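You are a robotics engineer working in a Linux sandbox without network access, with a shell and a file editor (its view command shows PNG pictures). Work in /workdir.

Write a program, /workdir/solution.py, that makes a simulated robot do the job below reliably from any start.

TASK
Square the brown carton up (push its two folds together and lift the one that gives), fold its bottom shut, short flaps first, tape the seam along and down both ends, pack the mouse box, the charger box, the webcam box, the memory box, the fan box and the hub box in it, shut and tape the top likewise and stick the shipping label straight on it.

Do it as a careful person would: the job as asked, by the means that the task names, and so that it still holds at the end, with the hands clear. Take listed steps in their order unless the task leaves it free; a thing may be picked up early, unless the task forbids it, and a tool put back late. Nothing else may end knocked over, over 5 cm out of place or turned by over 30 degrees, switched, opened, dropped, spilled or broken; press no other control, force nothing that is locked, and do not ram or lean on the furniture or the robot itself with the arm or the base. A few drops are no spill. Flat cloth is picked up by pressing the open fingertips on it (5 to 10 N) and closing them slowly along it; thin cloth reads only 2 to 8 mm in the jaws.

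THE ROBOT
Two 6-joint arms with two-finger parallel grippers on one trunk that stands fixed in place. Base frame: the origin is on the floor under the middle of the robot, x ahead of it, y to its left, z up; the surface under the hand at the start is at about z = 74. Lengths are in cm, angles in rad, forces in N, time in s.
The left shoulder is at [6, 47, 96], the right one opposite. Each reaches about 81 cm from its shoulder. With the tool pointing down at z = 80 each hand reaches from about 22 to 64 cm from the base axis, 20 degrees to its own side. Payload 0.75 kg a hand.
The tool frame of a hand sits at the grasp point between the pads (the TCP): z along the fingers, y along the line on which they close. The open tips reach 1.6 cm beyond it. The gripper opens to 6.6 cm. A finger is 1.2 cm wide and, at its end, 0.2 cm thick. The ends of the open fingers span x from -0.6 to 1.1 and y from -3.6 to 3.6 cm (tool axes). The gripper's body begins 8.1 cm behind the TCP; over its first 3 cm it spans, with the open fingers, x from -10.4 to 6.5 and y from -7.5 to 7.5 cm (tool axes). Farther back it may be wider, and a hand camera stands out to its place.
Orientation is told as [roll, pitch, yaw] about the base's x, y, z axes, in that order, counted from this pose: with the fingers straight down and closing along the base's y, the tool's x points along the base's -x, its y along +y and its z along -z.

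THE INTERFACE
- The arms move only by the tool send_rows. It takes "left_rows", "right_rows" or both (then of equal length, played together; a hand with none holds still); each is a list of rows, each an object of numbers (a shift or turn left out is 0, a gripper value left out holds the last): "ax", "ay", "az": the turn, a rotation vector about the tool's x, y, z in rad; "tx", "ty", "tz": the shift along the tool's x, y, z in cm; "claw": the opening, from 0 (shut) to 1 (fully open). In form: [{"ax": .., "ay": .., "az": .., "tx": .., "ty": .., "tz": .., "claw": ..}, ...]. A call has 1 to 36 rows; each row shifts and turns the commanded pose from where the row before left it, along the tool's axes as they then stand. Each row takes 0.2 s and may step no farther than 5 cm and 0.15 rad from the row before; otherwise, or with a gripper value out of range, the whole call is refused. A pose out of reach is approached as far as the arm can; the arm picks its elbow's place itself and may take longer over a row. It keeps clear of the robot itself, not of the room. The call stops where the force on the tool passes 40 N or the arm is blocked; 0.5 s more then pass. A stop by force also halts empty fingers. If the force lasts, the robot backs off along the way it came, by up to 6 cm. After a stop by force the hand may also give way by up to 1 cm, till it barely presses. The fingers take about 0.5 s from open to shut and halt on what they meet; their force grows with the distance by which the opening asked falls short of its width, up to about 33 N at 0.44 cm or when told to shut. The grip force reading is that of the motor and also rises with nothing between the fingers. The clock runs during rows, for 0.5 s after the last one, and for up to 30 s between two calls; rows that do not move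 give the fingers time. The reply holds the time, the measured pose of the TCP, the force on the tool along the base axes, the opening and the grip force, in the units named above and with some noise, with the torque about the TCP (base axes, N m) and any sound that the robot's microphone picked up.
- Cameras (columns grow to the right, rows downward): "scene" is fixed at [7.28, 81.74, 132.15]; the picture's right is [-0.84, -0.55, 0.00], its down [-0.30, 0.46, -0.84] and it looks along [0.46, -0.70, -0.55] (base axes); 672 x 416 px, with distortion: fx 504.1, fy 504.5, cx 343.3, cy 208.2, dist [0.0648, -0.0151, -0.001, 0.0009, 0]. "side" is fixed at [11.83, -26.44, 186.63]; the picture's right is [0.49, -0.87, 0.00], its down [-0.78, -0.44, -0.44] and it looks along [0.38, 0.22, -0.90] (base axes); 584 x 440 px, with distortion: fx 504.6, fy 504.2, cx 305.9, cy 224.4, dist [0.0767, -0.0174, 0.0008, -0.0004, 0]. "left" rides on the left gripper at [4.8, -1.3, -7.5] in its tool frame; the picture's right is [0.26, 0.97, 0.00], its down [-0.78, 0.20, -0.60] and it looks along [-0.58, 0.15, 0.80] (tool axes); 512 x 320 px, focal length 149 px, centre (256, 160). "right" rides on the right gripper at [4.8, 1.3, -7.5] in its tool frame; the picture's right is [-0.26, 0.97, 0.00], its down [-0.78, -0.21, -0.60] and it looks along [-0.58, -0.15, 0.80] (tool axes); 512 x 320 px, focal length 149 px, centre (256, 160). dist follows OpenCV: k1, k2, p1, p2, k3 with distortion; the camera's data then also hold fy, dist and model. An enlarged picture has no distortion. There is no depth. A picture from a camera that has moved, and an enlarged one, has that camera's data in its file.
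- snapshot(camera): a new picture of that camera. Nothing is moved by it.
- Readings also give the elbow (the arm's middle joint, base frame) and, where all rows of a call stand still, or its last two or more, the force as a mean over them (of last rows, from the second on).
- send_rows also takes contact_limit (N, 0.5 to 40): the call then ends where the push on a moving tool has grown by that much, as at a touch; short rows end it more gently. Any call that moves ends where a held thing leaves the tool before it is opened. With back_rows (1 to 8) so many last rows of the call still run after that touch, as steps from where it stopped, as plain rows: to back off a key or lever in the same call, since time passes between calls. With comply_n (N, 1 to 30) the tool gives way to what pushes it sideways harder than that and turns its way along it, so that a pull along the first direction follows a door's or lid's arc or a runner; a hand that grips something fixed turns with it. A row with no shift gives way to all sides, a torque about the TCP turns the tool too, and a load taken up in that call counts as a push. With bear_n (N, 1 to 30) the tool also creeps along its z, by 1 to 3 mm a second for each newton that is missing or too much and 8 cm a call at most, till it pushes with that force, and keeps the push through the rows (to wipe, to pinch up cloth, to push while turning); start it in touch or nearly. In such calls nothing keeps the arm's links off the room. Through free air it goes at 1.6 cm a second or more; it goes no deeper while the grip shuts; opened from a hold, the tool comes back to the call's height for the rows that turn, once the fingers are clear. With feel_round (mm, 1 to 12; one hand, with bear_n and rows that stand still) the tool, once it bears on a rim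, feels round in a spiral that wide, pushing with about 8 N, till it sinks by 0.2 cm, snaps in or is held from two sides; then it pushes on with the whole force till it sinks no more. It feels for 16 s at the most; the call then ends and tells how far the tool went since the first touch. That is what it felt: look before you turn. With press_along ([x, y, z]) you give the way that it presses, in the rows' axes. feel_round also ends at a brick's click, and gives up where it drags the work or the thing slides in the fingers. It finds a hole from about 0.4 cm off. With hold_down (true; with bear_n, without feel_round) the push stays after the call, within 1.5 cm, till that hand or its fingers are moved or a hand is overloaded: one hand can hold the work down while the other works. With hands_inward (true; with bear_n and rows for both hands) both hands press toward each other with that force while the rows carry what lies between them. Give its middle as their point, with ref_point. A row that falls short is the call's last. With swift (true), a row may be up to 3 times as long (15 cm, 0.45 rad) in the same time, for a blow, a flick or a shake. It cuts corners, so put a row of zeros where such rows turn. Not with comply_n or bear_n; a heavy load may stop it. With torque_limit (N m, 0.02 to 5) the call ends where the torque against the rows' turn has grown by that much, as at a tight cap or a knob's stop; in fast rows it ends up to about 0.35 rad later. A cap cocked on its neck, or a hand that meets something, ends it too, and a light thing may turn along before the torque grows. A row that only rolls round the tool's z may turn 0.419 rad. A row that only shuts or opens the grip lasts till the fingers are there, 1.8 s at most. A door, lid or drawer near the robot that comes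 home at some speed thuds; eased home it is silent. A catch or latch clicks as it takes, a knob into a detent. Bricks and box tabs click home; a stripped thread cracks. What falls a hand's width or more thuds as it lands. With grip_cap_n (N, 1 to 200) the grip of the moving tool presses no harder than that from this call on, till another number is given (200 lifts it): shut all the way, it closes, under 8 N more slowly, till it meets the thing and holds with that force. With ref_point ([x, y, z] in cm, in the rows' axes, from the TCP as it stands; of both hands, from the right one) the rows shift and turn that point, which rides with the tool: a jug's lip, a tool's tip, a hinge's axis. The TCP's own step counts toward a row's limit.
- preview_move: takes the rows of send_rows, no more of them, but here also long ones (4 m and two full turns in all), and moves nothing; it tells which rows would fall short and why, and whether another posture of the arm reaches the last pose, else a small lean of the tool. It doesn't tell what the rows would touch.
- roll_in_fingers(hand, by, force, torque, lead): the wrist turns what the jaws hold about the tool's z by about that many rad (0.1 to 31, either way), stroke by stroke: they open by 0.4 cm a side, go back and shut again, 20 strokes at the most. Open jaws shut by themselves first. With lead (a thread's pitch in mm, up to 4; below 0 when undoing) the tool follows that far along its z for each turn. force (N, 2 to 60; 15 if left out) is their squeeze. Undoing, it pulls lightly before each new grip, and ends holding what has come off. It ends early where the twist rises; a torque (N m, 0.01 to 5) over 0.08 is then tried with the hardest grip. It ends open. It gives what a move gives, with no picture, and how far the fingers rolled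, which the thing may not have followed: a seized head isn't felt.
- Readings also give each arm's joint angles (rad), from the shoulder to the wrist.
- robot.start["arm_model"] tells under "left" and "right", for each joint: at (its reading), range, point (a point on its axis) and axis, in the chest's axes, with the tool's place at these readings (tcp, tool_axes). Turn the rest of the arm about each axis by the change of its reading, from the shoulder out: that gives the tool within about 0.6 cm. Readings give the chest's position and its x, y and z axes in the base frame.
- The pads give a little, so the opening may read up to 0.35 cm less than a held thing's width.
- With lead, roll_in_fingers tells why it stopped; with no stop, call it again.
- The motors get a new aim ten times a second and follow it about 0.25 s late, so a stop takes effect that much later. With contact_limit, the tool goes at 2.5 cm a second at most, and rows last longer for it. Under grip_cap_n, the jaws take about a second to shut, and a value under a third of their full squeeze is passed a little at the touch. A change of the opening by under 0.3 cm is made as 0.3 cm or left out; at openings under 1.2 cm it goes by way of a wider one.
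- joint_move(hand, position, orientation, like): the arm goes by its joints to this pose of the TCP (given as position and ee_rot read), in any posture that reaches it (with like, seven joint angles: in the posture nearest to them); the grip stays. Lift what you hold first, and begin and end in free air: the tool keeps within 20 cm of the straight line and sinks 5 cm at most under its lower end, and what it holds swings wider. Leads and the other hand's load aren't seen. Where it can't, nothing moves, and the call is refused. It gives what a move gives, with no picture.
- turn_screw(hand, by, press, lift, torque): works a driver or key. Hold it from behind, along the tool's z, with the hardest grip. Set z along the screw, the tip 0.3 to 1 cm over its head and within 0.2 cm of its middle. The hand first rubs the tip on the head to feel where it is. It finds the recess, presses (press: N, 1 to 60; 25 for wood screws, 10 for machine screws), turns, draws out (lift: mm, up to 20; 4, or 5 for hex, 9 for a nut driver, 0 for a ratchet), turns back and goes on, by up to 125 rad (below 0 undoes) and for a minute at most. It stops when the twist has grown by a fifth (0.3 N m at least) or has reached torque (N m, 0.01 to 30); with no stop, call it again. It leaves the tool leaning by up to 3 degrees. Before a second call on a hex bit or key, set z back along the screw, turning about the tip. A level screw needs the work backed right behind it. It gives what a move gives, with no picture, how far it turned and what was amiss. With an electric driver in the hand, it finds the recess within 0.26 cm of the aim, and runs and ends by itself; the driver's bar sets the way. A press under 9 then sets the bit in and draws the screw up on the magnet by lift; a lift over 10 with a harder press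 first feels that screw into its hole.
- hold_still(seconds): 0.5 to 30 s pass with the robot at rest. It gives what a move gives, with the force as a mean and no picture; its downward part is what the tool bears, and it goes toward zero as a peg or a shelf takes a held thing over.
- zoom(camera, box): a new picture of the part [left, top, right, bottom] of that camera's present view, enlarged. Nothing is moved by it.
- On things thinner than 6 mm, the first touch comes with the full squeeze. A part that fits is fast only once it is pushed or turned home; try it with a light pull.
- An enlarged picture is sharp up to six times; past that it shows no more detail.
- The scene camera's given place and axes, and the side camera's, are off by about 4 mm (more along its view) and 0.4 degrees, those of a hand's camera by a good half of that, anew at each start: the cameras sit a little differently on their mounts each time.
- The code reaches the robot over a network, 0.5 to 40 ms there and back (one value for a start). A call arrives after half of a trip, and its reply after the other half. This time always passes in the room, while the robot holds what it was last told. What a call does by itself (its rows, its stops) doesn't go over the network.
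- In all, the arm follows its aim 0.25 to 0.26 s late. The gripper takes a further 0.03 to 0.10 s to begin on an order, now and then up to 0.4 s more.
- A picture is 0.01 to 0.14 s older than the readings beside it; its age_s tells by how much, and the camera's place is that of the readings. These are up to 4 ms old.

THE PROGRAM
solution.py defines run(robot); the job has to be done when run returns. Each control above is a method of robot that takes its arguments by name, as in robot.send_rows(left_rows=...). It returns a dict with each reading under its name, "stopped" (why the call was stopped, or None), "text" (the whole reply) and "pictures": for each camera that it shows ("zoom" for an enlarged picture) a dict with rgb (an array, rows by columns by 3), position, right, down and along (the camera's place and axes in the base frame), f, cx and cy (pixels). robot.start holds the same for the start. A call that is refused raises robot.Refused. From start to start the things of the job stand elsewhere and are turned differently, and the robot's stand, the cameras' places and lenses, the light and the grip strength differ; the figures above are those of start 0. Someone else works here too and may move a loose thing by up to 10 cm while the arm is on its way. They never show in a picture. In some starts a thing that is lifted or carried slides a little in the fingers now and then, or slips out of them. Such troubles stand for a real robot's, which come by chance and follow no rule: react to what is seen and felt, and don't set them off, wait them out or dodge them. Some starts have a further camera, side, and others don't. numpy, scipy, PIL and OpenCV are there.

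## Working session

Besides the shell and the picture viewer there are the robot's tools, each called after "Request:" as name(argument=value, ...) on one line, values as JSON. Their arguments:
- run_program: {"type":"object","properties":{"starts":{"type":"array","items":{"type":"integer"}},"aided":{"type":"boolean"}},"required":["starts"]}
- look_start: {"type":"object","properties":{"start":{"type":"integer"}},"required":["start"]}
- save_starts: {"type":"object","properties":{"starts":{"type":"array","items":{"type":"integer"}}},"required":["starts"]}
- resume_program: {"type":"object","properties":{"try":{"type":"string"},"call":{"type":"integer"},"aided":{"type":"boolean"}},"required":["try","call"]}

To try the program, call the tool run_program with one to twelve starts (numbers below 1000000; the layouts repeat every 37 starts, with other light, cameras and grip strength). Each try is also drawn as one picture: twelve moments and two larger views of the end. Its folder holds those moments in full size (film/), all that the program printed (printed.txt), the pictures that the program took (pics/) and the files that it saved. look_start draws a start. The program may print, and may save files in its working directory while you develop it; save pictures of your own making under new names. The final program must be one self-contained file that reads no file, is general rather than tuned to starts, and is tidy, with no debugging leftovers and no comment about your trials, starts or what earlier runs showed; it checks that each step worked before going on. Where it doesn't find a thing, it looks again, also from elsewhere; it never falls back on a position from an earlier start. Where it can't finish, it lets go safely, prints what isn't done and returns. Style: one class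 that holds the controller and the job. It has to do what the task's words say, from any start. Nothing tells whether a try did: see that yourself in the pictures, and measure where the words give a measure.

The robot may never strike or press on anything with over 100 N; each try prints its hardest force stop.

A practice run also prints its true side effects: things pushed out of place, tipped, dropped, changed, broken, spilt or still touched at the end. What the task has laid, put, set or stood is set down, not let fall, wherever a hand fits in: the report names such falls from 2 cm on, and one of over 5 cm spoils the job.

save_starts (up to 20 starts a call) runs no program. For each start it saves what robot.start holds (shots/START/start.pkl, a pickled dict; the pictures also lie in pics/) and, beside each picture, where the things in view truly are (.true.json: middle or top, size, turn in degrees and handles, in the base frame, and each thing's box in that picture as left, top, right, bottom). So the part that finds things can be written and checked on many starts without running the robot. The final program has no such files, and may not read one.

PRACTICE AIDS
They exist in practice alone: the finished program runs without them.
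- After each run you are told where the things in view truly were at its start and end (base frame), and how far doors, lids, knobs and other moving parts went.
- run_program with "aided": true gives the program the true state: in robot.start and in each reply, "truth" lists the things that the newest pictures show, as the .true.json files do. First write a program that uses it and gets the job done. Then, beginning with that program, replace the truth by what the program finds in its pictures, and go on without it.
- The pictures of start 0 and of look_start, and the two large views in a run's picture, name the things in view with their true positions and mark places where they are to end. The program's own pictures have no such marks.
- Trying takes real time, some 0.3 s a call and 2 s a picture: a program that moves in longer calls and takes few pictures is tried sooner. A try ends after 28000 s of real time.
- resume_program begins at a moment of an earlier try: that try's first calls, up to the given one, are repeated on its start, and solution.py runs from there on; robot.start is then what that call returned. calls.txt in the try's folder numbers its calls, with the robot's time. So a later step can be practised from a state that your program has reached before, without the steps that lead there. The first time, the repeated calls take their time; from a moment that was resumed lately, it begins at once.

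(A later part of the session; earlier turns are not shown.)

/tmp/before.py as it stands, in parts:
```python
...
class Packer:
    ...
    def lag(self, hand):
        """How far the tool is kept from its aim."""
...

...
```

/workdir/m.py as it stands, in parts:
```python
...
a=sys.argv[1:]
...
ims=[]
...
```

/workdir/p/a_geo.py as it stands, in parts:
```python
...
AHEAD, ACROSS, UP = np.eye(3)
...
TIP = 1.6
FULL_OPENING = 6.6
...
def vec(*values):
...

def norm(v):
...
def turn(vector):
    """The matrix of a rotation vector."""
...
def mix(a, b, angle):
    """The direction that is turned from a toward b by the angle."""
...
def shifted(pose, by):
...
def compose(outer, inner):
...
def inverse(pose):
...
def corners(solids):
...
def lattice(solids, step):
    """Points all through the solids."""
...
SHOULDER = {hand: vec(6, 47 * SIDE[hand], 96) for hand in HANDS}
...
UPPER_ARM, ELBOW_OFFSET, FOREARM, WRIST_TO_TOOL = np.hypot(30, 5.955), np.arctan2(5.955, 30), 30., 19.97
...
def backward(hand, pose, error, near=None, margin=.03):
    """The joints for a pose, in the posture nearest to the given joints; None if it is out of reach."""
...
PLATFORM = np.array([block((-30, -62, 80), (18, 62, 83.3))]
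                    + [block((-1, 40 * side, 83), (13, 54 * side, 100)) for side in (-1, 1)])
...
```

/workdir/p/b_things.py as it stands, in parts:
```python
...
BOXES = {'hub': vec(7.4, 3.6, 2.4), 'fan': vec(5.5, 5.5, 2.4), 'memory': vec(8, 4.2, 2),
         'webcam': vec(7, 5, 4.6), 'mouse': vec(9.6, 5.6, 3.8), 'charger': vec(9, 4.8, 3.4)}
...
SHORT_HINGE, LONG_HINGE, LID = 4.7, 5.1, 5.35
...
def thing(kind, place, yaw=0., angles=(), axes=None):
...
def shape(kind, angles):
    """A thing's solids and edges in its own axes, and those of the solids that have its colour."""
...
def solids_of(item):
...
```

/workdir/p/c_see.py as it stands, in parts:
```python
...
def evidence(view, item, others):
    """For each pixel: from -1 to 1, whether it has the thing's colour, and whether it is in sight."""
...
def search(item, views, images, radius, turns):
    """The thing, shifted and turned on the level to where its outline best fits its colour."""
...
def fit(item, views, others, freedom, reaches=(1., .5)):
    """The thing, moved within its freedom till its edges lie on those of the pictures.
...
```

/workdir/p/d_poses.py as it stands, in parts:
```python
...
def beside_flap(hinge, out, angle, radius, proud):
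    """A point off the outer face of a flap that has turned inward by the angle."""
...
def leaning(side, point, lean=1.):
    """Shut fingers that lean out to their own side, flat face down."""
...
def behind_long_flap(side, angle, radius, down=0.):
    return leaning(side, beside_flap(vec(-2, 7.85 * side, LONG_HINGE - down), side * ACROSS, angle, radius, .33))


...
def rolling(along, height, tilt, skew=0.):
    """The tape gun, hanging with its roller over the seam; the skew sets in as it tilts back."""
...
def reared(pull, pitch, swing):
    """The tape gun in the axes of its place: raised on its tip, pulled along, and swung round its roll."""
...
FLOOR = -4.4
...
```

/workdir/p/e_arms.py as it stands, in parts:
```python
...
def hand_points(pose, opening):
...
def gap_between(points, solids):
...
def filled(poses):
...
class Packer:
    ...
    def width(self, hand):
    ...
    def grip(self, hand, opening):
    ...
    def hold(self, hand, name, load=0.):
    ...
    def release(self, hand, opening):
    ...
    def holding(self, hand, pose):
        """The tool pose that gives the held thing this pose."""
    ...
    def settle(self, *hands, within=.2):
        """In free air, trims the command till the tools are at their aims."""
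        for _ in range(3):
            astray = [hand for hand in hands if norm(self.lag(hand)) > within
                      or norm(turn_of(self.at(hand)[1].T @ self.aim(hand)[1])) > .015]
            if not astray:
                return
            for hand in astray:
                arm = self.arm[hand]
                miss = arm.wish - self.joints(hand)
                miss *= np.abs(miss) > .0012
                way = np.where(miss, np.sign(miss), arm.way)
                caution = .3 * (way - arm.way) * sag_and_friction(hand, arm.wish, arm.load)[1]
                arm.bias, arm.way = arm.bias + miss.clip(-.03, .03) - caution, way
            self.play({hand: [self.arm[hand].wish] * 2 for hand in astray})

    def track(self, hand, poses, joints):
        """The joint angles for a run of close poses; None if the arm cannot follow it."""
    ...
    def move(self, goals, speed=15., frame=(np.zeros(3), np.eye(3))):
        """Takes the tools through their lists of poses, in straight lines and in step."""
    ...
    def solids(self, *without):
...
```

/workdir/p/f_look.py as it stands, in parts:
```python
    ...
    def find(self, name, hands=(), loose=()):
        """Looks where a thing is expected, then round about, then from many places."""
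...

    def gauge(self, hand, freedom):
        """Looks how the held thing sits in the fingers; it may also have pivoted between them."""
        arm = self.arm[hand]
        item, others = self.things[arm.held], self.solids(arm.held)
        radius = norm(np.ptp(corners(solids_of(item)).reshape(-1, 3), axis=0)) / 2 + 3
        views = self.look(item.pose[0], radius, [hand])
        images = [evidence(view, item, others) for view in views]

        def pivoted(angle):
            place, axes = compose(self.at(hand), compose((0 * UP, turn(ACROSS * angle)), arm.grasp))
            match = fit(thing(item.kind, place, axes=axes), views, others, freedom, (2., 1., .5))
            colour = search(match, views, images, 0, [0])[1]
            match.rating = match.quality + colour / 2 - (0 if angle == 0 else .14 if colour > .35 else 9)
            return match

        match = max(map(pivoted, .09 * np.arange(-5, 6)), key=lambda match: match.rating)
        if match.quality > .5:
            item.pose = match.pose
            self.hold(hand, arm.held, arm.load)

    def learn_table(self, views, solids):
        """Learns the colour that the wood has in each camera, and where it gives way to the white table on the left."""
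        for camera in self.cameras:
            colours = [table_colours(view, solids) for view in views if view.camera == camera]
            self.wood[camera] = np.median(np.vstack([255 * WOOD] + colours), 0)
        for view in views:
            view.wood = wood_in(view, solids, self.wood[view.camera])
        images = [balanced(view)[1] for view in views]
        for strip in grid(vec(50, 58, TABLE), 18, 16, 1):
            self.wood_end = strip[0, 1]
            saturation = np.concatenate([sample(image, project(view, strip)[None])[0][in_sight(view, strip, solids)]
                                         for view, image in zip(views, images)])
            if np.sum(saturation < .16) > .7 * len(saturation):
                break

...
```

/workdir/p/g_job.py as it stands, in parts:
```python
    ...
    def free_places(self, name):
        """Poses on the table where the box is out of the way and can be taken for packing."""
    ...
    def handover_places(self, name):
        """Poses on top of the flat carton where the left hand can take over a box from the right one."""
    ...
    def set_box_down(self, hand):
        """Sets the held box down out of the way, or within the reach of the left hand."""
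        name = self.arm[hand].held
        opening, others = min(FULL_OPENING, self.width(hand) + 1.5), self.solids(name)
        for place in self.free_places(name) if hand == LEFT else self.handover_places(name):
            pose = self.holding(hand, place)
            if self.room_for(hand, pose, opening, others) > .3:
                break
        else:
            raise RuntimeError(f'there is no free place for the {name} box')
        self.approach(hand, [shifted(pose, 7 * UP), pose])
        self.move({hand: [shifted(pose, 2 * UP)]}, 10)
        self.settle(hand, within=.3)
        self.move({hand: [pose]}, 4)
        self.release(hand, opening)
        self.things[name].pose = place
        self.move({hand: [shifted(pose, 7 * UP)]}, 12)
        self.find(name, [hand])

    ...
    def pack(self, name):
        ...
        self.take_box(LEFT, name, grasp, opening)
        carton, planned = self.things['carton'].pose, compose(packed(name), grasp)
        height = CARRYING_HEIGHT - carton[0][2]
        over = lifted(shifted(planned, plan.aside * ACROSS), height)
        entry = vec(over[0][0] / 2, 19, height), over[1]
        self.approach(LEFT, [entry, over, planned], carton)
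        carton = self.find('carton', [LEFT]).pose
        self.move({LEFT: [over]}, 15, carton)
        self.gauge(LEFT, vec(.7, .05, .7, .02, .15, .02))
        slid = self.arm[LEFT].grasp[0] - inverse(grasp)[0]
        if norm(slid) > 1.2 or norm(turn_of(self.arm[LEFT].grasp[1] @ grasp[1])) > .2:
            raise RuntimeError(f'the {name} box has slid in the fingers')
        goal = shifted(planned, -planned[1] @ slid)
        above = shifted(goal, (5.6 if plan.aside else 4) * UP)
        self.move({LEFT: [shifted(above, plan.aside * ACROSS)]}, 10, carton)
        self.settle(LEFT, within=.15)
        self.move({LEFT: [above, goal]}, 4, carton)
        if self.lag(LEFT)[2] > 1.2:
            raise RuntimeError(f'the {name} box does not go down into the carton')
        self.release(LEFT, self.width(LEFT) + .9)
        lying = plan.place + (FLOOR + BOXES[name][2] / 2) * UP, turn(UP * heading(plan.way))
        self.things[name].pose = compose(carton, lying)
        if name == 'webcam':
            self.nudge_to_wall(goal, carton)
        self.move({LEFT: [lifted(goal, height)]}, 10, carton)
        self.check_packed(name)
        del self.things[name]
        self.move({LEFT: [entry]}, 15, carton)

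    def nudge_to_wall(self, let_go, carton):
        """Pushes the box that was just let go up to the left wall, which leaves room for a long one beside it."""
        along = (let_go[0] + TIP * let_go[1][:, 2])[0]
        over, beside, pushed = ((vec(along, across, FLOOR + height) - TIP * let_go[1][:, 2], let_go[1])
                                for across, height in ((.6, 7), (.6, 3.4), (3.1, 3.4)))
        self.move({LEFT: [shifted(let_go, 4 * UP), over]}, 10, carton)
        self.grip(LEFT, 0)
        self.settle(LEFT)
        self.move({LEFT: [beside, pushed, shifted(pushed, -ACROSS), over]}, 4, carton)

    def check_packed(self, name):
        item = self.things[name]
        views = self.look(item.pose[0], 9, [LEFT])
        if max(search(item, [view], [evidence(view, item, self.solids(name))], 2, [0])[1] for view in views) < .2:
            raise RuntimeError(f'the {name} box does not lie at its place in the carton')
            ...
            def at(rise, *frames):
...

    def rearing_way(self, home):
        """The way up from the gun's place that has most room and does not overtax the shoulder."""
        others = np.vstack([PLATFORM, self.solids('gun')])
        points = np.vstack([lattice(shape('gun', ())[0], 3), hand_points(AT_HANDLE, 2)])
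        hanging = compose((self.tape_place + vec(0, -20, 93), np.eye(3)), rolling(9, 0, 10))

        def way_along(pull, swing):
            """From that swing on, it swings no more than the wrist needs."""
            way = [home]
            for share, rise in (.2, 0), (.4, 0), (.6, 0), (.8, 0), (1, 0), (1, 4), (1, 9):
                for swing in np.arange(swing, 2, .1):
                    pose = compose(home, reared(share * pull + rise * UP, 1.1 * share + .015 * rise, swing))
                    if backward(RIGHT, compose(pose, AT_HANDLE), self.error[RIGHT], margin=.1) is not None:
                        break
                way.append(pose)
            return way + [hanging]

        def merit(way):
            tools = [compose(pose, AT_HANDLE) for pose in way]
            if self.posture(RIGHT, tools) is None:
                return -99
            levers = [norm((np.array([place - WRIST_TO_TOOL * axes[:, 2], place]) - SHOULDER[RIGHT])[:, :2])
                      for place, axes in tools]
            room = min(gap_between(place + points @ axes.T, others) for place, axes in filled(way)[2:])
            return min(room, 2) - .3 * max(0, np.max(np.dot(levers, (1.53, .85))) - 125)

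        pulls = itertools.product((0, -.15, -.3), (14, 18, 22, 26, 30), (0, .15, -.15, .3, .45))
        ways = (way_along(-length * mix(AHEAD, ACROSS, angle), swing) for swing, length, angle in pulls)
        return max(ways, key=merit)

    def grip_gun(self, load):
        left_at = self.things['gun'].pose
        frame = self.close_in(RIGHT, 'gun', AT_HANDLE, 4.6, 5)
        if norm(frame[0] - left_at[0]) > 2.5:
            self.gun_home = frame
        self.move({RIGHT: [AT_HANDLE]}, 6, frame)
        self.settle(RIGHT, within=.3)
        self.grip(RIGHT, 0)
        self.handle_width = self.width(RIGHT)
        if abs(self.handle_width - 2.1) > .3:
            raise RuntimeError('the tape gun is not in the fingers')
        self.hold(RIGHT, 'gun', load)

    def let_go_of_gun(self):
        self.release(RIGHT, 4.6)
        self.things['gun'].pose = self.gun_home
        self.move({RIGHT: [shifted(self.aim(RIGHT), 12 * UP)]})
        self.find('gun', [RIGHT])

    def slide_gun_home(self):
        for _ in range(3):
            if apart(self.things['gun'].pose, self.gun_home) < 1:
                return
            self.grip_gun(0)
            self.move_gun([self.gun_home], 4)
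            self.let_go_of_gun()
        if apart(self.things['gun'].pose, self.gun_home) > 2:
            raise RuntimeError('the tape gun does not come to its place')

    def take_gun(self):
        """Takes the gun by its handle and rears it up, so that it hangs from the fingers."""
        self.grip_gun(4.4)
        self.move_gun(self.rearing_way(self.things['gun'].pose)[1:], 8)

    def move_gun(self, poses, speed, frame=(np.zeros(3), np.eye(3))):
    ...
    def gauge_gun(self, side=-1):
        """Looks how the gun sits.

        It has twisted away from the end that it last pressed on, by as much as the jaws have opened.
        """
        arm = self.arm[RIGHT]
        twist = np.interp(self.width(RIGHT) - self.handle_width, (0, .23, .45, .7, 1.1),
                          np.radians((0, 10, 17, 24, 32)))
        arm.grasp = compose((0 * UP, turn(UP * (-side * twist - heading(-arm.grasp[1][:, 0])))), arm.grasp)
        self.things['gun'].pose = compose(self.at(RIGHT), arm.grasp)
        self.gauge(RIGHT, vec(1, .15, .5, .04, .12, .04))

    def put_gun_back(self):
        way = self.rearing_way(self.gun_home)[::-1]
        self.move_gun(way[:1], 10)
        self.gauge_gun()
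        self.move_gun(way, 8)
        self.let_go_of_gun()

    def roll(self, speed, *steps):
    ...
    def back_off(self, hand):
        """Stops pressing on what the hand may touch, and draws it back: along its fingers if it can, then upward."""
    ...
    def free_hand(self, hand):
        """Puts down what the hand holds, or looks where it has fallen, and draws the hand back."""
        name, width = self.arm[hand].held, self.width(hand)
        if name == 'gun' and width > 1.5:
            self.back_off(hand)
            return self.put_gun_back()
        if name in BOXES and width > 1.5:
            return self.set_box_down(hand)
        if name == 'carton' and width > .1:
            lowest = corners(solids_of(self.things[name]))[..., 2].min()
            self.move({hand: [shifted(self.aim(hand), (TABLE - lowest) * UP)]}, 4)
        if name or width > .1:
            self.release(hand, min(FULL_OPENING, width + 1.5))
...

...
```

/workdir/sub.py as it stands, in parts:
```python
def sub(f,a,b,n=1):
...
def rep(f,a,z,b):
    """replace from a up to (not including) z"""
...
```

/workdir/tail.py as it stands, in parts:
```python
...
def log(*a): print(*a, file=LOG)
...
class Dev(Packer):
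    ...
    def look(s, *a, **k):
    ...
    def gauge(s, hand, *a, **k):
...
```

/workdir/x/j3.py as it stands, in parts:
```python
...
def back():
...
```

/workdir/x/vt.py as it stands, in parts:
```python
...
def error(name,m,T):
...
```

Request:
resume_program(try="099_start214", call=487, aided=true)

```text
start 214: the program ran to its end; ended at 790 s after 68 calls; force stops 0; side effects: none; picture: runs/103_start214/film.png
truly, at the start (base frame, cm): brown carton middle [29.1, 9.5, 74.2], turned -84.0 degrees; mouse box middle [37.3, 31.6, 75.9], turned 145.0 degrees; brown carton inside top [24.7, 9.0, 82.3], turned -84.0 degrees; charger box middle [59.5, 39.1, 75.7], turned 117.0 degrees; webcam box middle [54.4, 5.7, 76.3], turned -129.0 degrees; memory box middle [40.9, 48.8, 75.0], turned 78.0 degrees; fan box middle [63.4, 26.6, 75.2], turned 158.0 degrees; hub box middle [49.1, 21.9, 75.2], turned -41.0 degrees; shipping label middle [37.5, -44.7, 81.5], turned -105.0 degrees; brown carton back top flap middle [39.9, -5.4, 75.1], turned to 0.0 degrees (shut 90.0, open 0.0); brown carton back wall middle [30.9, -6.4, 75.1], turned to 178.0 degrees (shut 90.0, open 0.0); brown carton back bottom flap middle [21.8, -7.4, 75.1], turned to 0.0 degrees (shut 90.0, open 0.0); brown carton front top flap middle [38.2, 10.5, 74.2], turned to 0.0 degrees (shut 90.0, open 0.0); brown carton left top flap middle [37.5, 13.4, 74.8], turned to 0.0 degrees (shut 90.0, open 0.0); brown carton left wall middle [28.8, 12.5, 74.8], turned to 2.0 degrees (shut 90.0, open 0.0); brown carton front bottom flap middle [20.0, 8.5, 74.2], turned to 0.0 degrees (shut 90.0, open 0.0)
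truly, at the end (base frame, cm): brown carton middle [37.8, -1.4, 79.2], turned -180.0 degrees; mouse box middle [43.1, 58.9, 75.9], turned 120.0 degrees; brown carton inside top [37.8, 6.7, 74.8], turned -180.0 degrees; charger box middle [59.5, 39.1, 75.7], turned 117.0 degrees; webcam box middle [38.1, 11.9, 76.9], turned 90.0 degrees; memory box middle [31.3, 5.1, 75.7], turned -179.0 degrees; fan box middle [44.9, 3.0, 75.9], turned 93.0 degrees; hub box middle [43.6, 10.0, 75.9], turned -2.0 degrees; shipping label middle [37.5, -44.7, 81.5], turned -105.0 degrees; brown carton back top flap middle [37.7, 19.0, 84.3], turned to -89.5 degrees (shut 90.0, open 0.0); brown carton back wall middle [37.7, 14.9, 79.2], turned to 90.4 degrees (shut 90.0, open 0.0); brown carton right top flap middle [26.6, 6.7, 88.0], turned to 0.0 degrees (shut 90.0, open 0.0); brown carton left top flap middle [48.9, 6.8, 88.0], turned to 0.6 degrees (shut 90.0, open 0.0); brown carton back bottom flap middle [37.7, 10.9, 74.2], turned to 90.0 degrees (shut 90.0, open 0.0); brown carton right wall middle [26.6, 6.7, 79.2], turned to 89.6 degrees (shut 90.0, open 0.0); brown carton left wall middle [48.9, 6.8, 79.2], turned to 89.6 degrees (shut 90.0, open 0.0)
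truly, parts that move: brown carton back top flap turns from 90 (shut) to 0 (open) degrees: 0 at the start, -89.6 to 0 on the way, -89.5 at the end; brown carton back wall turns from 90 (shut) to 0 (open) degrees: 178 at the start, 90.4 to 178 on the way, 90.4 at the end; brown carton back bottom flap turns from 90 (shut) to 0 (open) degrees: 0 at the start, 0 to 90 on the way, 90 at the end; brown carton front top flap turns from 90 (shut) to 0 (open) degrees: 0 at the start, -88.6 to 0 on the way, -88.6 at the end; brown carton left top flap turns from 90 (shut) to 0 (open) degrees: 0 at the start, 0 to 0.6 on the way, 0.6 at the end; brown carton left wall turns from 90 (shut) to 0 (open) degrees: 2 at the start, 2 to 89.6 on the way, 89.6 at the end; brown carton front bottom flap turns from 90 (shut) to 0 (open) degrees: 0 at the start, 0 to 90.1 on the way, 90.1 at the end; brown carton right top flap turns from 90 (shut) to 0 (open) degrees: 0 at the start, 0 to 0 on the way, 0 at the end
```

```bash
cd /workdir && grep "  T " runs/103_start214/log.txt | cut -c1-200; python3 m.py 103_start214 2 800 $(cd runs/103_start214; ls f*_film.jpg | head -10)
```

```text
   T before carton [37.9   5.95 79.2 ] -180.0 webcam [0.1  3.65 3.8 ] 91.0 16 tip [-1.73  3.32  4.35]
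   T part carton [37.9   5.95 79.2 ] -180.0 webcam [-0.1   4.85  3.5 ] 91.0 16 tip [-1.82  4.59  4.05]
   T before carton [37.8   6.55 79.2 ] -180.0 webcam [ 0.1   4.45 -2.2 ] 97.0 0 tip [-1.63  4.15 -1.37]
   T part carton [37.8   6.75 79.2 ] -180.0 webcam [ 0.1   4.45 -2.2 ] 97.0 0 tip [-1.81  3.95  2.47]
   T before carton [37.8   6.75 79.2 ] -180.0 webcam [ 0.1   4.45 -2.2 ] 97.0 0 tip [-1.84 -0.36  2.5 ]
   T part carton [37.8   6.75 79.2 ] -180.0 webcam [ 0.1   4.45 -2.2 ] 97.0 0 tip [-1.88 -0.28 -1.1 ]
   T part carton [37.8   6.75 79.2 ] -180.0 webcam [ 0.3   5.15 -2.3 ] 90.0 3 tip [-1.78  2.25 -1.32]
   T part carton [37.8   6.75 79.2 ] -180.0 webcam [ 0.3   5.15 -2.3 ] 90.0 3 tip [-1.83  1.13 -0.87]
   T before carton [37.8   6.75 79.2 ] -180.0 webcam [ 0.3   5.15 -2.3 ] 90.0 3 tip [-1.82 -0.34  2.53]
   T before carton [37.8   6.75 79.2 ] -180.0 webcam [ 0.3   5.15 -2.3 ] 90.0 3 tip [-1.78  3.86 11.92]
/workdir/runs/103_start214 10
```

View /workdir/v/m.png

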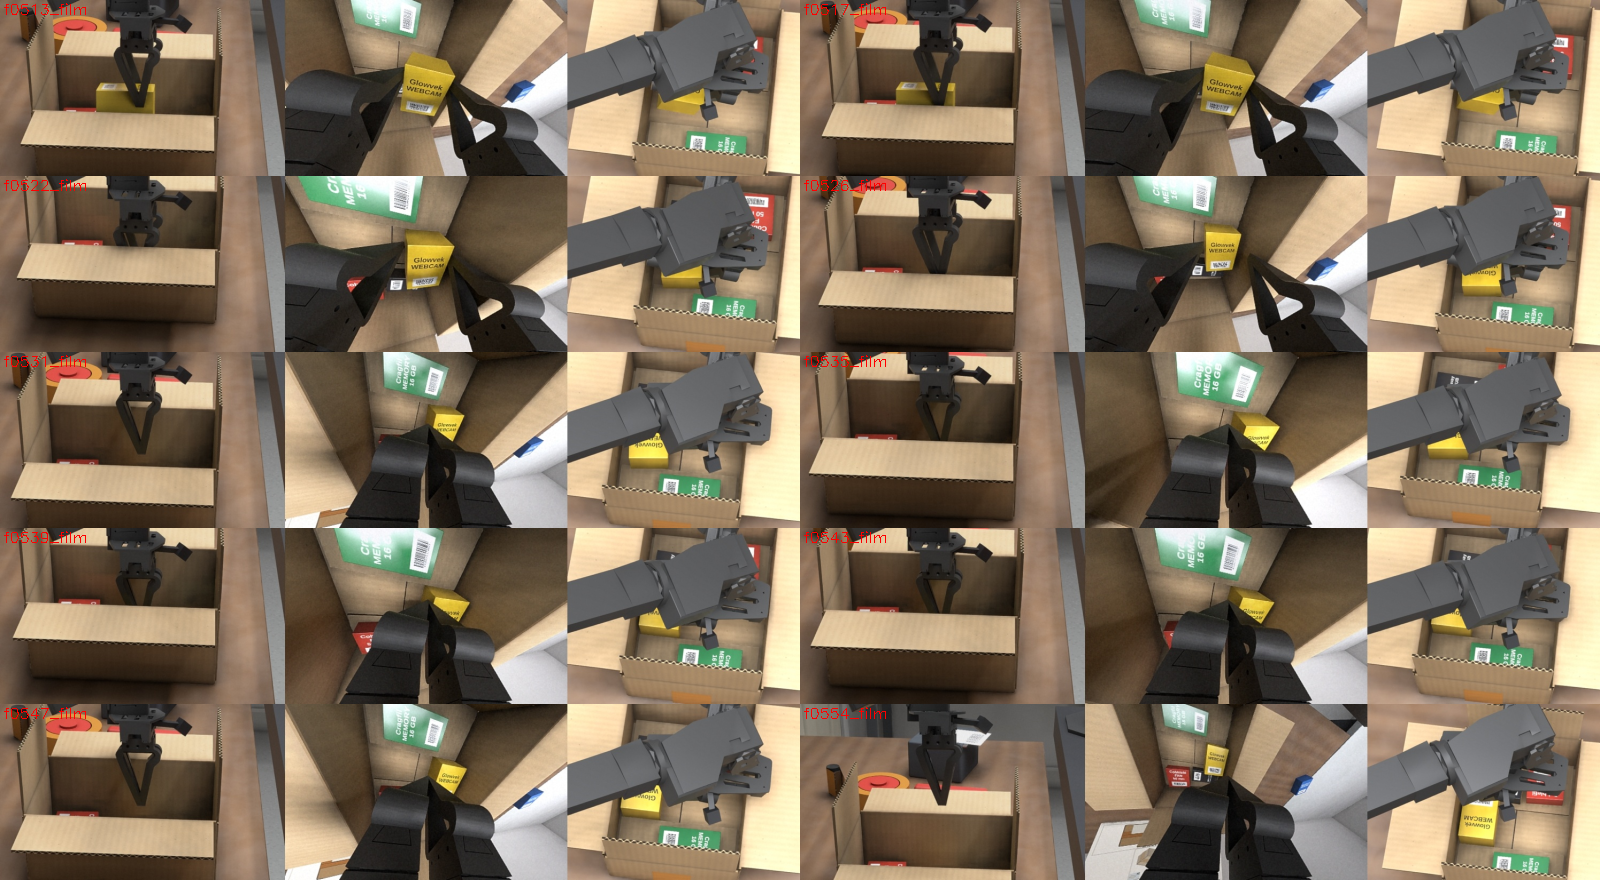

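```bash
cd /workdir && cat > x/lags.py <<'E'
import glob,re,numpy as np,collections
out=[]
for f in sorted(glob.glob('runs/09[2-9]_start*/log.txt')):
    L=[l for l in open(f) if l.startswith('    . ')]
    for a,b in zip(L,L[1:]):
        if ' settle:' in b:
            for m in re.finditer(r'lag\[([^\]]*)\]',a):
                n=np.linalg.norm([float(x) for x in m.group(1).split()])
                out.append((n,f[5:-8],a.split()[1],' settle:' in a,re.search(r'settle:\d+ (\S+)',b).group(1).split(':')[0]))
print(len(out), np.percentile([o[0] for o in out],[50,90,99,99.8]))
for o in sorted(out)[::-1][:28]: print('%.1f'%o[0],*o[1:])
E
python3 x/lags.py; grep -n "ERROR" runs/099_start250/log.txt | cut -c1-220; cat dry2.py | head -70
```

```text
2868 [0.3        0.50990195 0.91464402 1.9825988 ]
3.8 099_start231 432 False set_box_down
3.5 099_start231 436 False set_box_down
3.4 099_start231 437 True set_box_down
2.8 099_start231 441 False set_box_down
2.8 099_start231 442 True set_box_down
2.4 099_start231 443 True set_box_down
1.8 099_start231 447 False set_box_down
1.8 099_start231 448 True set_box_down
1.7 099_start231 449 True set_box_down
1.6 099_start252 292 False grip_gun
1.5 099_start252 293 True grip_gun
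1.2 093_start20 124 True close_in
1.2 096_start116 730 False peel_label
1.1 098_start210 159 True close_in
1.0 092_start32 519 False tape_end
1.0 092_start32 497 False tape_end
1.0 096_start116 690 False tape_end
1.0 098_start213 577 False pack
1.0 093_start10 214 True pinch
1.0 099_start231 426 True pack
1.0 099_start231 425 False pack
1.0 096_start112 530 True close_in
1.0 092_start32 860 False tape_end
0.9 098_start214 555 False pack
0.9 098_start212 564 True pack
0.9 098_start214 520 True nudge_to_wall
0.9 096_start115 114 True close_in
0.9 092_start25 647 True bend_flaps
100:ERROR 1 156 RuntimeError('the arm stopped short (out of reach)') ['make_room:1445', 'move_box:1437', 'set_box_down:1426', 'move:1027', 'heed:930']
105:ERROR rec 158 RuntimeError('the arm stopped short (out of reach)') ['recover:2078', 'free_hand:2071', 'back_off:2050', 'move:1027', 'heed:930']
536:ERROR 16 744 RuntimeError('a pose is out of reach') ['tape_seam:1958', 'put_gun_back:1857', 'move_gun:1839', 'move:1026']
544:ERROR rec 752 RuntimeError('a pose is out of reach') ['recover:2078', 'free_hand:2063', 'put_gun_back:1857', 'move_gun:1839', 'move:1026']
552:ERROR rec 760 RuntimeError('a pose is out of reach') ['recover:2078', 'free_hand:2063', 'put_gun_back:1857', 'move_gun:1839', 'move:1026']
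560:ERROR rec 768 RuntimeError('a pose is out of reach') ['recover:2078', 'free_hand:2063', 'put_gun_back:1857', 'move_gun:1839', 'move:1026']
568:ERROR rec 776 RuntimeError('a pose is out of reach') ['recover:2078', 'free_hand:2063', 'put_gun_back:1857', 'move_gun:1839', 'move:1026']
574:ERROR rec 782 RuntimeError('a pose is out of reach') ['recover:2078', 'free_hand:2063', 'put_gun_back:1857', 'move_gun:1839', 'move:1026']
580:ERROR rec 788 RuntimeError('a pose is out of reach') ['recover:2078', 'free_hand:2063', 'put_gun_back:1857', 'move_gun:1839', 'move:1026']
"""ideal robot, known things: reach and clearance of the whole job. python3 dry2.py [layouts]"""
import glob,pickle,sys,time,traceback
exec(''.join(open(f).read() for f in sorted(glob.glob('/workdir/p/[a-z]_*.py'))))
np.set_printoptions(precision=2,suppress=True,linewidth=170)
LAY=pickle.load(open('st/layouts.pkl','rb'))
class Fake:
    class Refused(Exception): pass
    def __init__(s,n): s.start=pickle.load(open(f'/workdir/shots/{n}/start.pkl','rb')); s.n=0; s.rows=0; s.w={h:6.6 for h in HANDS}
    def rep(s):
        s.n+=1; r=dict(s.start)
        for h in HANDS: r[h+'_joint angles']=np.insert(s.p.arm[h].wish*MIRROR[h],2,0); r[h+'_width']=s.w[h]
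        return r
    def send_rows(s,**kw):
        for h in HANDS:
            rows=kw.get(h+'_rows')
            if rows and 'claw' in rows[0]:
                s.w[h]=rows[0]['claw']*6.6
                if s.w[h]==0:
                    f=sys._getframe(4); n=f.f_code.co_name
                    if n=='take_box': L=f.f_locals; s.w[h]=BOXES[L['name']][np.abs(L['grasp'][1][:2,1]).argmax()]-.1
                    if n=='pinch': s.w[h]=.23
                    if n=='grip_gun': s.w[h]=2.1
        s.rows+=len(rows or kw['left_rows']); return s.rep()
    def __getattr__(s,k): return lambda **kw: s.rep()
class Dry(Packer):
    def survey(s): s.park(*HANDS); s.things=s.lay; s.wood_end=62; s.lay_out_work()
    def find(s,name,*a): s.robot.n+=2; return s.things[name]
    def gauge(s,*a): pass
    def check_packed(s,*a): pass
    def check_tape(s,*a):
        try: Packer.check_tape(s)
        except RuntimeError as e:
            if "tape" not in str(e): raise
    def feel_roller(s): pass
    def peer(s,*a):
        s.seen=0; Packer.peer(s,*a)
        if not s.seen: s.worst[('peer','r','%.0f'%a[2][0])]=(-1,0)
        return []
    def tape_end(s,side,tilt,torque):
        s.roll(6,(13.3*side,-3.3-.8*side,tilt)); free=s.aim(RIGHT); tw=lambda r:compose(shifted(free,r*UP-1.9*side*AHEAD),(0*UP,turn(UP*side*.5)))
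        pose=s.things['gun'].pose; s.move({RIGHT:[tw(r) for r in ((0,-.5,3) if side>0 else (0,1.5,-2.3))]+[shifted(free,(4.5 if side>0 else 1.2)*UP)]})
    def attempt(s,*a):
        for f in a: f()
        return True
    def look(s,*a,**k): s.seen=1; return []
    def spot(s,name,item,*a,**k): return None if name=='feeder' else item
    def play(s,paths,opening=None):
        f=sys._getframe(1)
        while f.f_code.co_name in('move','move_gun','roll','settle','grip','release','travel','approach','park','hover','close_in','carry_tube','pass_straight_wrist','<listcomp>'): f=f.f_back
        where=f.f_code.co_name
        for i in range(0,max(map(len,paths.values())),2):
            Q={h:paths[h][i] if h in paths else s.arm[h].wish for h in HANDS}
            for h in paths:
                a=s.arm[h]; pose,el,wr,_=forward(h,Q[h]); w=s.width(h); o=RIGHT if h==LEFT else LEFT
                P=hand_points(pose,w); body=P[len(P)-len(BODY_POINTS):]
                G={n:gap_between(P,solids_of(t)) for n,t in s.things.items() if n!=a.held and n!='carton' and not(where=='take_box' and n==f.f_locals['name']) and not(n=='gun' and 'gun' in where) and not(n=='feeder' and 'label' in where) and not (n in BOXES and n==f.f_locals.get('name')) and where!='nudge_to_wall'}
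                G['table']=body[:,2].min()-74; G['plat']=min(gap_between(P,PLATFORM),gap_between(np.linspace(el,wr,7),PLATFORM[:1])-4); G['arm']=gap_between(P,arm_solids(o,Q[o],NO_ERROR,s.width(o)))
                if a.held=='gun':
                    gp=lattice(placed(shape('gun',())[0],compose(pose,a.grasp)),3); G['gun-feeder']=gap_between(gp,solids_of(s.things['feeder'])); G['gun-arm']=gap_between(gp,arm_solids(o,Q[o],NO_ERROR,0))
                    if where not in('tape_seam','tape_end'): G['gun-carton']=gap_between(np.vstack([gp,P]),solids_of(s.things['carton']))
                    G['torque']=132-1.53*norm((wr-SHOULDER[h])[:2])-.85*norm((pose[0]-SHOULDER[h])[:2])+1
                if where in('pack','take_box','set_box_down','peel_label','take_gun','grip_gun'): G['carton']=gap_between(body,solids_of(s.things['carton']))
                G['q5']=abs(Q[h][4])*5 if sys._getframe(1).f_code.co_name=='move' else 9
                for k,g in G.items():
                    key=(where,h[0],k)
                    if g<min(.5,s.worst.get(key,(9,))[0]): s.worst[key]=g,f.f_lineno
        super().play(paths,opening)
for n in [int(a) for a in sys.argv[1:]] or range(37):
    r=Fake(n); p=r.p=Dry(r); p.lay=LAY[n]; p.worst={}; t=time.time()
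    g=p.lay['gun']; k=0
```

```bash
cd /workdir && cat > x/e1.py <<'E'
from sub import *
# fingers pass each other at the seam
sub('d','''    return leaning(side, beside_flap(vec(-2, 7.85 * side, LONG_HINGE - down), side * ACROSS, angle, radius, .33))
''','''    """Shut fingers behind a long flap; toward the seam the right ones move on, so that they pass the left ones."""
    hinge = vec(-2 if side > 0 else np.interp(angle, (55, 90), (-2, 1)), 7.85 * side, LONG_HINGE - down)
    return leaning(side, beside_flap(hinge, side * ACROSS, angle, radius, .33))
''')
# settle
sub('e','''            for hand in astray:
                arm = self.arm[hand]
''','''            for hand in astray:
                if norm(self.lag(hand)) > 1.5:
                    raise RuntimeError(f'the {hand} hand is held up')
                arm = self.arm[hand]
''')
# gauge
rep('f','    def gauge(self, hand, freedom):','    def learn_table','''    def gauge(self, hand, play=(.7, .05, .7), twist=(.02, .15, .02)):
        """Looks how the held thing sits in the fingers, between which it may have slid or pivoted."""
        arm = self.arm[hand]
        item, others = self.things[arm.held], self.solids(arm.held)
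        radius = norm(np.ptp(corners(solids_of(item)).reshape(-1, 3), axis=0)) / 2 + 3
        views, freedom = self.look(item.pose[0], radius, [hand]), np.dot([play, twist], np.abs(arm.grasp[1])).ravel()
        images = [evidence(view, item, others) for view in views]

        def pivoted(angle):
            place, axes = compose(self.at(hand), compose((0 * UP, turn(ACROSS * angle)), arm.grasp))
            match = fit(thing(item.kind, place, axes=axes), views, others, freedom, (2., 1., .5))
            colour = search(match, views, images, 0, [0])[1]
            match.rating = match.quality + colour / 2 - (0 if angle == 0 else .14 if colour > .35 else 9)
            return match

        angles = .09 * np.arange(-5, 6) if arm.held == 'gun' else .2 * np.arange(-9, 10)
        match = max(map(pivoted, angles), key=lambda match: match.rating)
        if match.quality > .5:
            item.pose = match.pose
            self.hold(hand, arm.held, arm.load)

''')
sub('g','self.gauge(RIGHT, vec(1, .15, .5, .04, .12, .04))','self.gauge(RIGHT, (1, .15, .5), (.04, .12, .04))')
sub('g','self.gauge(LEFT, vec(.7, .05, .7, .02, .15, .02))','self.gauge(LEFT)')
sub('g','''        if name in BOXES and width > 1.5:
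            return self.set_box_down(hand)
''','''        if name in BOXES and width > 1.5:
            self.back_off(hand)
            self.gauge(hand)
            return self.set_box_down(hand)
''')
sub('g','''        """Sets the held box down out of the way, or within the reach of the left hand."""
        name = self.arm[hand].held
        opening, others = min(FULL_OPENING, self.width(hand) + 1.5), self.solids(name)
        for place in self.free_places(name) if hand == LEFT else self.handover_places(name):
            pose = self.holding(hand, place)
''','''        """Sets the held box down out of the way, or within the reach of the left hand.

        One that has swung far round in the fingers comes down aslant, and the table turns it back.
        """
        name, grasp = self.arm[hand].held, self.arm[hand].grasp
        opening, others = min(FULL_OPENING, self.width(hand) + 1.5), self.solids(name)
        swung = np.arctan2(-grasp[1][0, 2], -grasp[1][2, 2])
        if abs(swung) > 1:
            grasp = compose((0 * UP, turn(ACROSS * (.7 * np.sign(swung) - swung))), grasp)
        for place in self.free_places(name) if hand == LEFT else self.handover_places(name):
            pose = compose(place, inverse(grasp))
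''')
# webcam
sub('g','''            self.nudge_to_wall(goal, carton)
''','''            carton = self.nudge_to_wall(goal, carton)
''')
rep('g','    def nudge_to_wall','    def check_packed','''    def nudge_to_wall(self, let_go, carton):
        """Pushes the box that was just let go up to the left wall, which leaves room for a long one beside it."""
        along = (let_go[0] + TIP * let_go[1][:, 2])[0]
        over, beside, pushed = ((vec(along, across, FLOOR + height) - TIP * let_go[1][:, 2], let_go[1])
                                for across, height in ((0, 7), (0, 3.4), (3.2, 3.4)))
        self.move({LEFT: [shifted(let_go, 4 * UP), over]}, 10, carton)
        self.grip(LEFT, 0)
        carton = self.find('carton', [LEFT]).pose
        self.move({LEFT: [over]}, 10, carton)
        self.settle(LEFT)
        self.move({LEFT: [beside, pushed, shifted(pushed, -ACROSS), over]}, 4, carton)
        return carton

''')
# gun ways
rep('g','    def rearing_way(self, home):','    def grip_gun','''    def hanging_place(self):
        return compose((self.tape_place + vec(0, -20, 93), np.eye(3)), rolling(9, 0, 10))

    def rearing_way(self, homes, order):
        """The way of the held gun up from its place (order 1) or down to it (-1).

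        It is the one that has most room and does not overtax the shoulder, at the first place that has any.
        """
        others, at_handle = np.vstack([PLATFORM, self.solids('gun')]), inverse(self.arm[RIGHT].grasp)
        points = np.vstack([lattice(shape('gun', ())[0], 3), hand_points(at_handle, 2)])

        def way_along(home, swing, length, angle):
            """From that swing on, it swings no more than the wrist needs."""
            way, pull = [home], -length * mix(AHEAD, ACROSS, angle)
            for share, rise in (.2, 0), (.4, 0), (.6, 0), (.8, 0), (1, 0), (1, 4), (1, 9):
                for swing in np.arange(swing, 2, .1):
                    pose = compose(home, reared(share * pull + rise * UP, 1.1 * share + .015 * rise, swing))
                    if backward(RIGHT, compose(pose, at_handle), self.error[RIGHT], margin=.1) is not None:
                        break
                way.append(pose)
            return way + [self.hanging_place()]

        def merit(way):
            tools = [compose(pose, at_handle) for pose in way]
            if not self.track(RIGHT, filled(tools[::order]), self.arm[RIGHT].wish):
                return -99
            levers = [norm((np.array([place - WRIST_TO_TOOL * axes[:, 2], place]) - SHOULDER[RIGHT])[:, :2])
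                      for place, axes in tools]
            room = min(gap_between(place + points @ axes.T, others) for place, axes in filled(way)[2:])
            return min(room, 2) - .3 * max(0, np.max(np.dot(levers, (1.53, .85))) - 125)

        for home in homes:
            pulls = itertools.product((0, -.15, -.3), (14, 18, 22, 26, 30), (0, .15, -.15, .3, .45))
            way = max((way_along(home, *pull) for pull in pulls), key=merit)
            if merit(way) > -99:
                return way[::order]
        raise RuntimeError('there is no way for the tape gun')

''')
sub('g',"self.move_gun(self.rearing_way(self.things['gun'].pose)[1:], 8)","self.move_gun(self.rearing_way([self.things['gun'].pose], 1)[1:], 8)")
sub('g','''        way = self.rearing_way(self.gun_home)[::-1]
        self.move_gun(way[:1], 10)
        self.gauge_gun()
        self.move_gun(way, 8)
        self.let_go_of_gun()
''','''        """Lays the gun down at its place, or a little short of that if it has slid too far in the fingers."""
        self.move_gun([self.hanging_place()], 10)
        self.gauge_gun()
        way = self.rearing_way([compose(self.gun_home, (-short * AHEAD, np.eye(3))) for short in (0, 2, 4)], -1)
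        self.move_gun(way, 8)
        self.let_go_of_gun(way[-1])
''')
sub('g','''    def let_go_of_gun(self):
        self.release(RIGHT, 4.6)
        self.things['gun'].pose = self.gun_home
''','''    def let_go_of_gun(self, pose):
        self.release(RIGHT, 4.6)
        self.things['gun'].pose = pose
''')
sub('g','''            self.let_go_of_gun()
''','''            self.let_go_of_gun(self.gun_home)
''')
E
PYTHONPATH=. python3 x/e1.py && ./build && sed -n 1,60p p/a_geo.py | grep -n "def \|DOWNWARD" ; cat dryall; ./sl 099_start250 16 v | tail -32 | head -16 | cut -c1-200
```

```text
19:DOWNWARD = np.diag([-1., 1., -1.])
28:def vec(*values):
32:def norm(v):
36:def unit(v):
40:def turn(vector):
45:def turn_of(matrix):
50:def wrap(angle, period=2 * np.pi):
54:def heading(v):
58:def mix(a, b, angle):
#!/bin/bash
(python3 dry2.py $(seq 0 2 36) > /tmp/a.txt &  python3 dry2.py $(seq 1 2 36) > /tmp/b.txt; wait); sort -n /tmp/a.txt /tmp/b.txt | sed -E 's/calls [0-9]+ rows [0-9]+ [0-9]+s//' | grep -vE '^[0-9]+ ok y0 [0-9]+ *$' | cut -c1-250
 . 757 t1113 r [46.3 -27.2 119.6] lag[0.1 -0.1 0.2] F[8. -0. -4.] w2.17 T0.12 h14.0 put_gun_back:1855 free_hand:2063 recover:2078
 760 gauge gun slid [0.01 -0.05 -0.06] [-0.2 0. -0.3] w 2.17 | err [0.23 -0.79 -0.09] 5.3 tilt 89 | gauge_gun:1851 put_gun_back:1856 free_hand:2063
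ERROR rec 760 RuntimeError('a pose is out of reach') ['recover:2078', 'free_hand:2063', 'put_gun_back:1857', 'move_gun:1839', 'move:1026']
RECOVER 760
 . 761 t1115 l [36.3 32.4 114.9] lag[0.1 0.1 0.] F[0. -1. -3.] w0.00 back_off:2055 free_hand:2071 recover:2078
 . 762 t1117 l [36.1 36.5 121.6] lag[-0. -0. 0.] F[-6. -1. -4.] w0.00 back_off:2055 free_hand:2071 recover:2078
 . 763 t1118 r [46.2 -32.1 119.3] lag[-0. 0. 0.5] F[-7. 2. -6.] w2.17 T0.15 h13.7 back_off:2055 free_hand:2062 recover:2078
 . 764 t1120 r [46.4 -37. 122.6] lag[0.1 0.1 0.4] F[-6. 2. -5.] w2.17 T0.17 h17.0 back_off:2055 free_hand:2062 recover:2078
 . 765 t1123 r [46.3 -27.1 119.8] lag[0. 0.1 0.4] F[4. -0. -3.] w2.17 T0.14 h14.2 put_gun_back:1855 free_hand:2063 recover:2078
 768 gauge gun slid [0.03 0.01 0.05] [0.4 -0. -0.5] w 2.17 | err [0.25 -0.78 -0.08] 5.3 tilt 89 | gauge_gun:1851 put_gun_back:1856 free_hand:2063
ERROR rec 768 RuntimeError('a pose is out of reach') ['recover:2078', 'free_hand:2063', 'put_gun_back:1857', 'move_gun:1839', 'move:1026']
RECOVER 768
 . 769 t1126 l [36. 40.6 124.5] lag[-0.1 -0. 0.2] F[-5. -3. -5.] w0.00 back_off:2055 free_hand:2071 recover:2078
 . 770 t1127 l [36. 40.8 129.4] lag[-0.1 0.1 0.1] F[-5. -3. -6.] w0.00 back_off:2055 free_hand:2071 recover:2078
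 . 771 t1129 r [46.4 -32.2 119.2] lag[0.1 -0. 0.4] F[-2. 0. -3.] w2.17 T0.19 h13.6 back_off:2055 free_hand:2062 recover:2078
 . 772 t1130 r [46.3 -37.1 122.8] lag[-0. 0. 0.6] F[-7. 2. -6.] w2.17 T0.18 h17.2 back_off:2055 free_hand:2062 recover:2078
```

```bash
cd /workdir && PYTHONPATH=. python3 - <<'E'
from sub import *
sub('g','(.7 * np.sign(swung) - swung)','(np.clip(swung, -.65, .88) - swung)')
E
grep -n "ERROR\|STEP [89]" runs/099_start231/log.txt | cut -c1-160 | head; ls runs/099_start231/*.pkl | xargs -n1 basename | tr '\n' ' '; ./sl 099_start231 8 v | sed -n 8,22p | cut -c1-200; echo "s.recover()" > x/rec.py
```

```text
45:ERROR 1 82 RuntimeError('the arm stopped short (stopped in row 3 (left hand): the held thing left the tool; the commanded pose is now the measured one)') ['m
279:STEP 8 pack the hub box  call 401 t 644 real 460
301:ERROR 8 429 RuntimeError('the arm stopped short (stopped in row 7 (left hand): the force on the tool passed its limit at 40 N (the readings are from after t
307:ERROR rec 433 RuntimeError('the arm stopped short (stopped in row 2 (left hand): the force on the tool passed its limit at 40 N (the readings are from after
314:ERROR rec 438 RuntimeError('the arm stopped short (stopped in row 2 (left hand): the force on the tool passed its limit at 40 N (the readings are from after
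322:ERROR rec 444 RuntimeError('the arm stopped short (stopped in row 2 (left hand): the force on the tool passed its limit at 40 N (the readings are from after
332:ERROR rec 452 RuntimeError('the arm stopped short (stopped in row 2 (left hand): the force on the tool passed its limit at 49 N (the readings are from after
343:STEP 8 pack the hub box  call 465 t 713 real 500
365:STEP 9 pack the fan box  call 499 t 745 real 518
373:ERROR 9 510 RuntimeError('a pose is out of reach') ['pack:1467', 'approach:1114']
e429.pkl e433.pkl e438.pkl e444.pkl e452.pkl e510.pkl e539.pkl e565.pkl e593.pkl e620.pkl e647.pkl e82.pkl f0064_mouse.pkl f0068_mouse.pkl f0071_mouse.pkl f0075_mouse.pkl f0079_mouse.pkl f0091_mouse.pkl f0098_carton.pkl f0102_memory.pkl f0106_memory.pkl f0117_memory.pkl f0121_webcam.pkl f0125_webcam.pkl f0136_webcam.pkl f0140_gun.pkl f0144_gun.pkl f0152_gun.pkl f0158_carton.pkl f0166_carton.pkl f0172_carton.pkl f0184_carton.pkl f0190_carton.pkl f0200_carton.pkl f0207_carton.pkl f0217_carton.pkl f0221_carton.pkl f0233_carton.pkl f0240_carton.pkl f0252_carton.pkl f0260_carton.pkl f0266_carton.pkl f0274_carton.pkl f0279_gun.pkl f0283_gun.pkl f0291_held.pkl f0293_carton.pkl f0302_held.pkl f0308_held.pkl f0326_held.pkl f0332_held.pkl f0339_held.pkl f0346_gun.pkl f0348_carton.pkl f0366_carton.pkl f0384_carton.pkl f0390_carton.pkl f0401_carton.pkl f0406_hub.pkl f0413_hub.pkl f0420_carton.pkl f0424_held.pkl f0463_carton.pkl f0465_carton.pkl f0469_hub.pkl f0473_hub.pkl f0477_hub.pkl f0484_carton.pkl f0488_held.pkl f0503_fan.pkl f0507_fan.pkl f0520_fan.pkl f0526_carton.pkl f0530_fan.pkl f0536_fan.pkl f0547_fan.pkl f0553_carton.pkl f0557_fan.pkl f0562_fan.pkl f0573_fan.pkl f0579_carton.pkl f0583_fan.pkl f0590_fan.pkl f0601_fan.pkl f0607_carton.pkl f0611_fan.pkl f0617_fan.pkl f0628_fan.pkl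 f0634_carton.pkl f0638_fan.pkl f0644_fan.pkl f0655_fan.pkl f0661_carton.pkl s0.pkl s1.pkl s2.pkl s3.pkl s4.pkl s5.pkl s6.pkl s7.pkl s8.pkl s9.pkl  . 410 t655 l [56.2 56.3 79.7] lag[0.1 -0. 0.] F[-3. -1. -2.] w5.42 settle:995 close_in:1232 take_box:1394
 413 spot hub hub [54.38 57.85 75.2] yaw 139.3 q0.99 c0.78 moved 0.0 | err [-0.22 -0.05 0.] 0.3 tilt 0 | close_in:1233 take_box:1394 pack:1462
 . 414 t656 l [56. 56.3 76.3] lag[-0.1 -0.1 -0.4] F[1. -1. 2.] w5.42 take_box:1397 pack:1462
 . 415 t658 l [56. 56.3 76.2] lag[-0.1 -0.1 -0.5] F[3. 1. 6.] w3.48 grip:967 take_box:1400 pack:1462
 . 416 t659 l [56. 56.4 83.3] lag[-0.1 -0. -0.4] F[-2. -1. -3.] w3.50 take_box:1408 pack:1462
 . 417 t662 l [40.1 28.4 93.] lag[0.1 0.1 -0.] F[6. -2. -0.] w3.48 travel:1104 approach:1115 pack:1467
 420 spot carton crate [37.7 9.33 79.2] yaw 0.3 [0. 0. 0. -89. -88.] q0.98 c0.44 moved 0.0 | err [-0.25 -0.12 0.] 0.3 bab=90 bat=-89 baw=90 frb=90 leb=90 let=0 lew=90 rit=0 | pack:1468
 . 421 t664 l [42.5 10.6 92.9] lag[-0.1 0.1 -0.1] F[-4. 7. -1.] w3.48 pack:1469
 424 gauge hub slid [-0.46 0. -0.09] [0.2 3.9 -0.1] w 3.48 | err [-2.27 2.38 3.44] -3.3 tilt 90 | pack:1470
 . 425 t666 l [43.1 10.9 82.5] lag[0.3 -0.1 0.9] F[-3. -0. 13.] w3.48 pack:1476
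 . 426 t667 l [43.1 10.8 82.5] lag[0.3 -0.2 0.9] F[-2. 4. 16.] w3.48 settle:995 pack:1477
 . 427 t668 l [43. 10.8 82.4] lag[0.2 -0.2 0.8] F[-4. 6. 21.] w3.48 settle:995 pack:1477
 . 428 t669 l [43. 10.7 82.3] lag[0.2 -0.3 0.7] F[-4. 5. 27.] w3.48 settle:995 pack:1477
 STOPPED 429 stopped in row 7 (left hand): the force on the tool passed its limit at 40 N (the readings are from after the stop); the commanded pose is now the measured one
 . 429 t670 l [43.6 10.4 81.9] lag[0. 0. 0.] F[1. -0. 4.] w3.48 pack:1478
```

```bash
cd /workdir && cat px; cat x/piv2.py
```

```text
#!/bin/bash
cd /workdir; f=$1; shift; PYTHONPATH=$PYTHONPATH:/workdir python3 x/$f.py "$@"
import pickle,glob,sys
from solution import *
np.set_printoptions(precision=2,suppress=True,linewidth=200)
def load(f):
    name,item,views,a,others,T=pickle.load(open(f,'rb'))
    for v in views:
        v.rgb=cv2.imdecode(v.rgb,1); v.shades=np.log(v.rgb.astype('f4')+30)
    return name,item,views,a,others,T
n=0; E=[]
for f in sorted(sum((glob.glob('runs/%s/f*_held.pkl'%g) for g in sys.argv[2:]),[])):
    N=int(f[-13:-9]); L=[l for l in open(f[:-14]+'log.txt') if l.split()[:2]==[str(N),'gauge']]
    if not L or 'tape_end' in L[0]: continue
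    who=L[0].split('|')[-1].split()[:2]
    name,item,views,a,others,T=load(f)
    if sys.argv[1]=='noside': views=[v for v in views if v.camera!='side']
    hv=[v for v in views if v.joints is not None]
    if not hv: continue
    hv=hv[0]; tool=compose(hv.pose,inverse(compose(inverse(forward(hv.camera,hv.joints)[0]),hv.told)))
    grasp=compose(inverse(tool),item.pose); images=[evidence(v,item,others) for v in views]
    out=[]
    for ang in .09*np.arange(-5,6):
        pl,ax=compose(tool,compose((0*UP,turn(ACROSS*ang)),grasp))
        m=fit(thing(item.kind,pl,axes=ax),views,others,a[0],(2.,1.,.5)); m.c=search(m,views,images,0,[0])[1]
        m.rating=m.quality+m.c/2+.06*(ang==0); m.ang=ang; m.tilt=np.degrees(np.arccos(abs(m.pose[1][2,2]))); out.append(m)
    key='red tape gun' if name=='gun' else name+' box'
    if key not in T: continue
    t=T[key]; b=max(out,key=lambda m:m.rating); z=out[5]; tt=t.get('tilt',0) or 0; tt=min(tt,180-tt)
    n+=1; E.append((abs(z.tilt-tt),abs(b.tilt-tt),name=='gun'))
    if apart(b.pose,z.pose)>.4 or abs(b.tilt-tt)>4: print(f[5:-9],name,'T',tt,'| zero q%.2f c%.2f t%.0f'%(z.quality,z.c,z.tilt),'| best %.2f q%.2f c%.2f t%.0f'%(b.ang,b.quality,b.c,b.tilt),'apart %.1f gain %.2f'%(apart(b.pose,z.pose),b.rating-z.rating+.06),who[-1].split(':')[0],'BAD' if abs(b.tilt-tt)>abs(z.tilt-tt)+1.5 else 'good' if abs(b.tilt-tt)<abs(z.tilt-tt)-1.5 else '',flush=True)
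E=np.array(E); print(n,'gun',np.percentile(E[E[:,2]==1,:2],(50,90,99,100),axis=0).T,'box',np.percentile(E[E[:,2]==0,:2],(50,90,99,100),axis=0).T)
```

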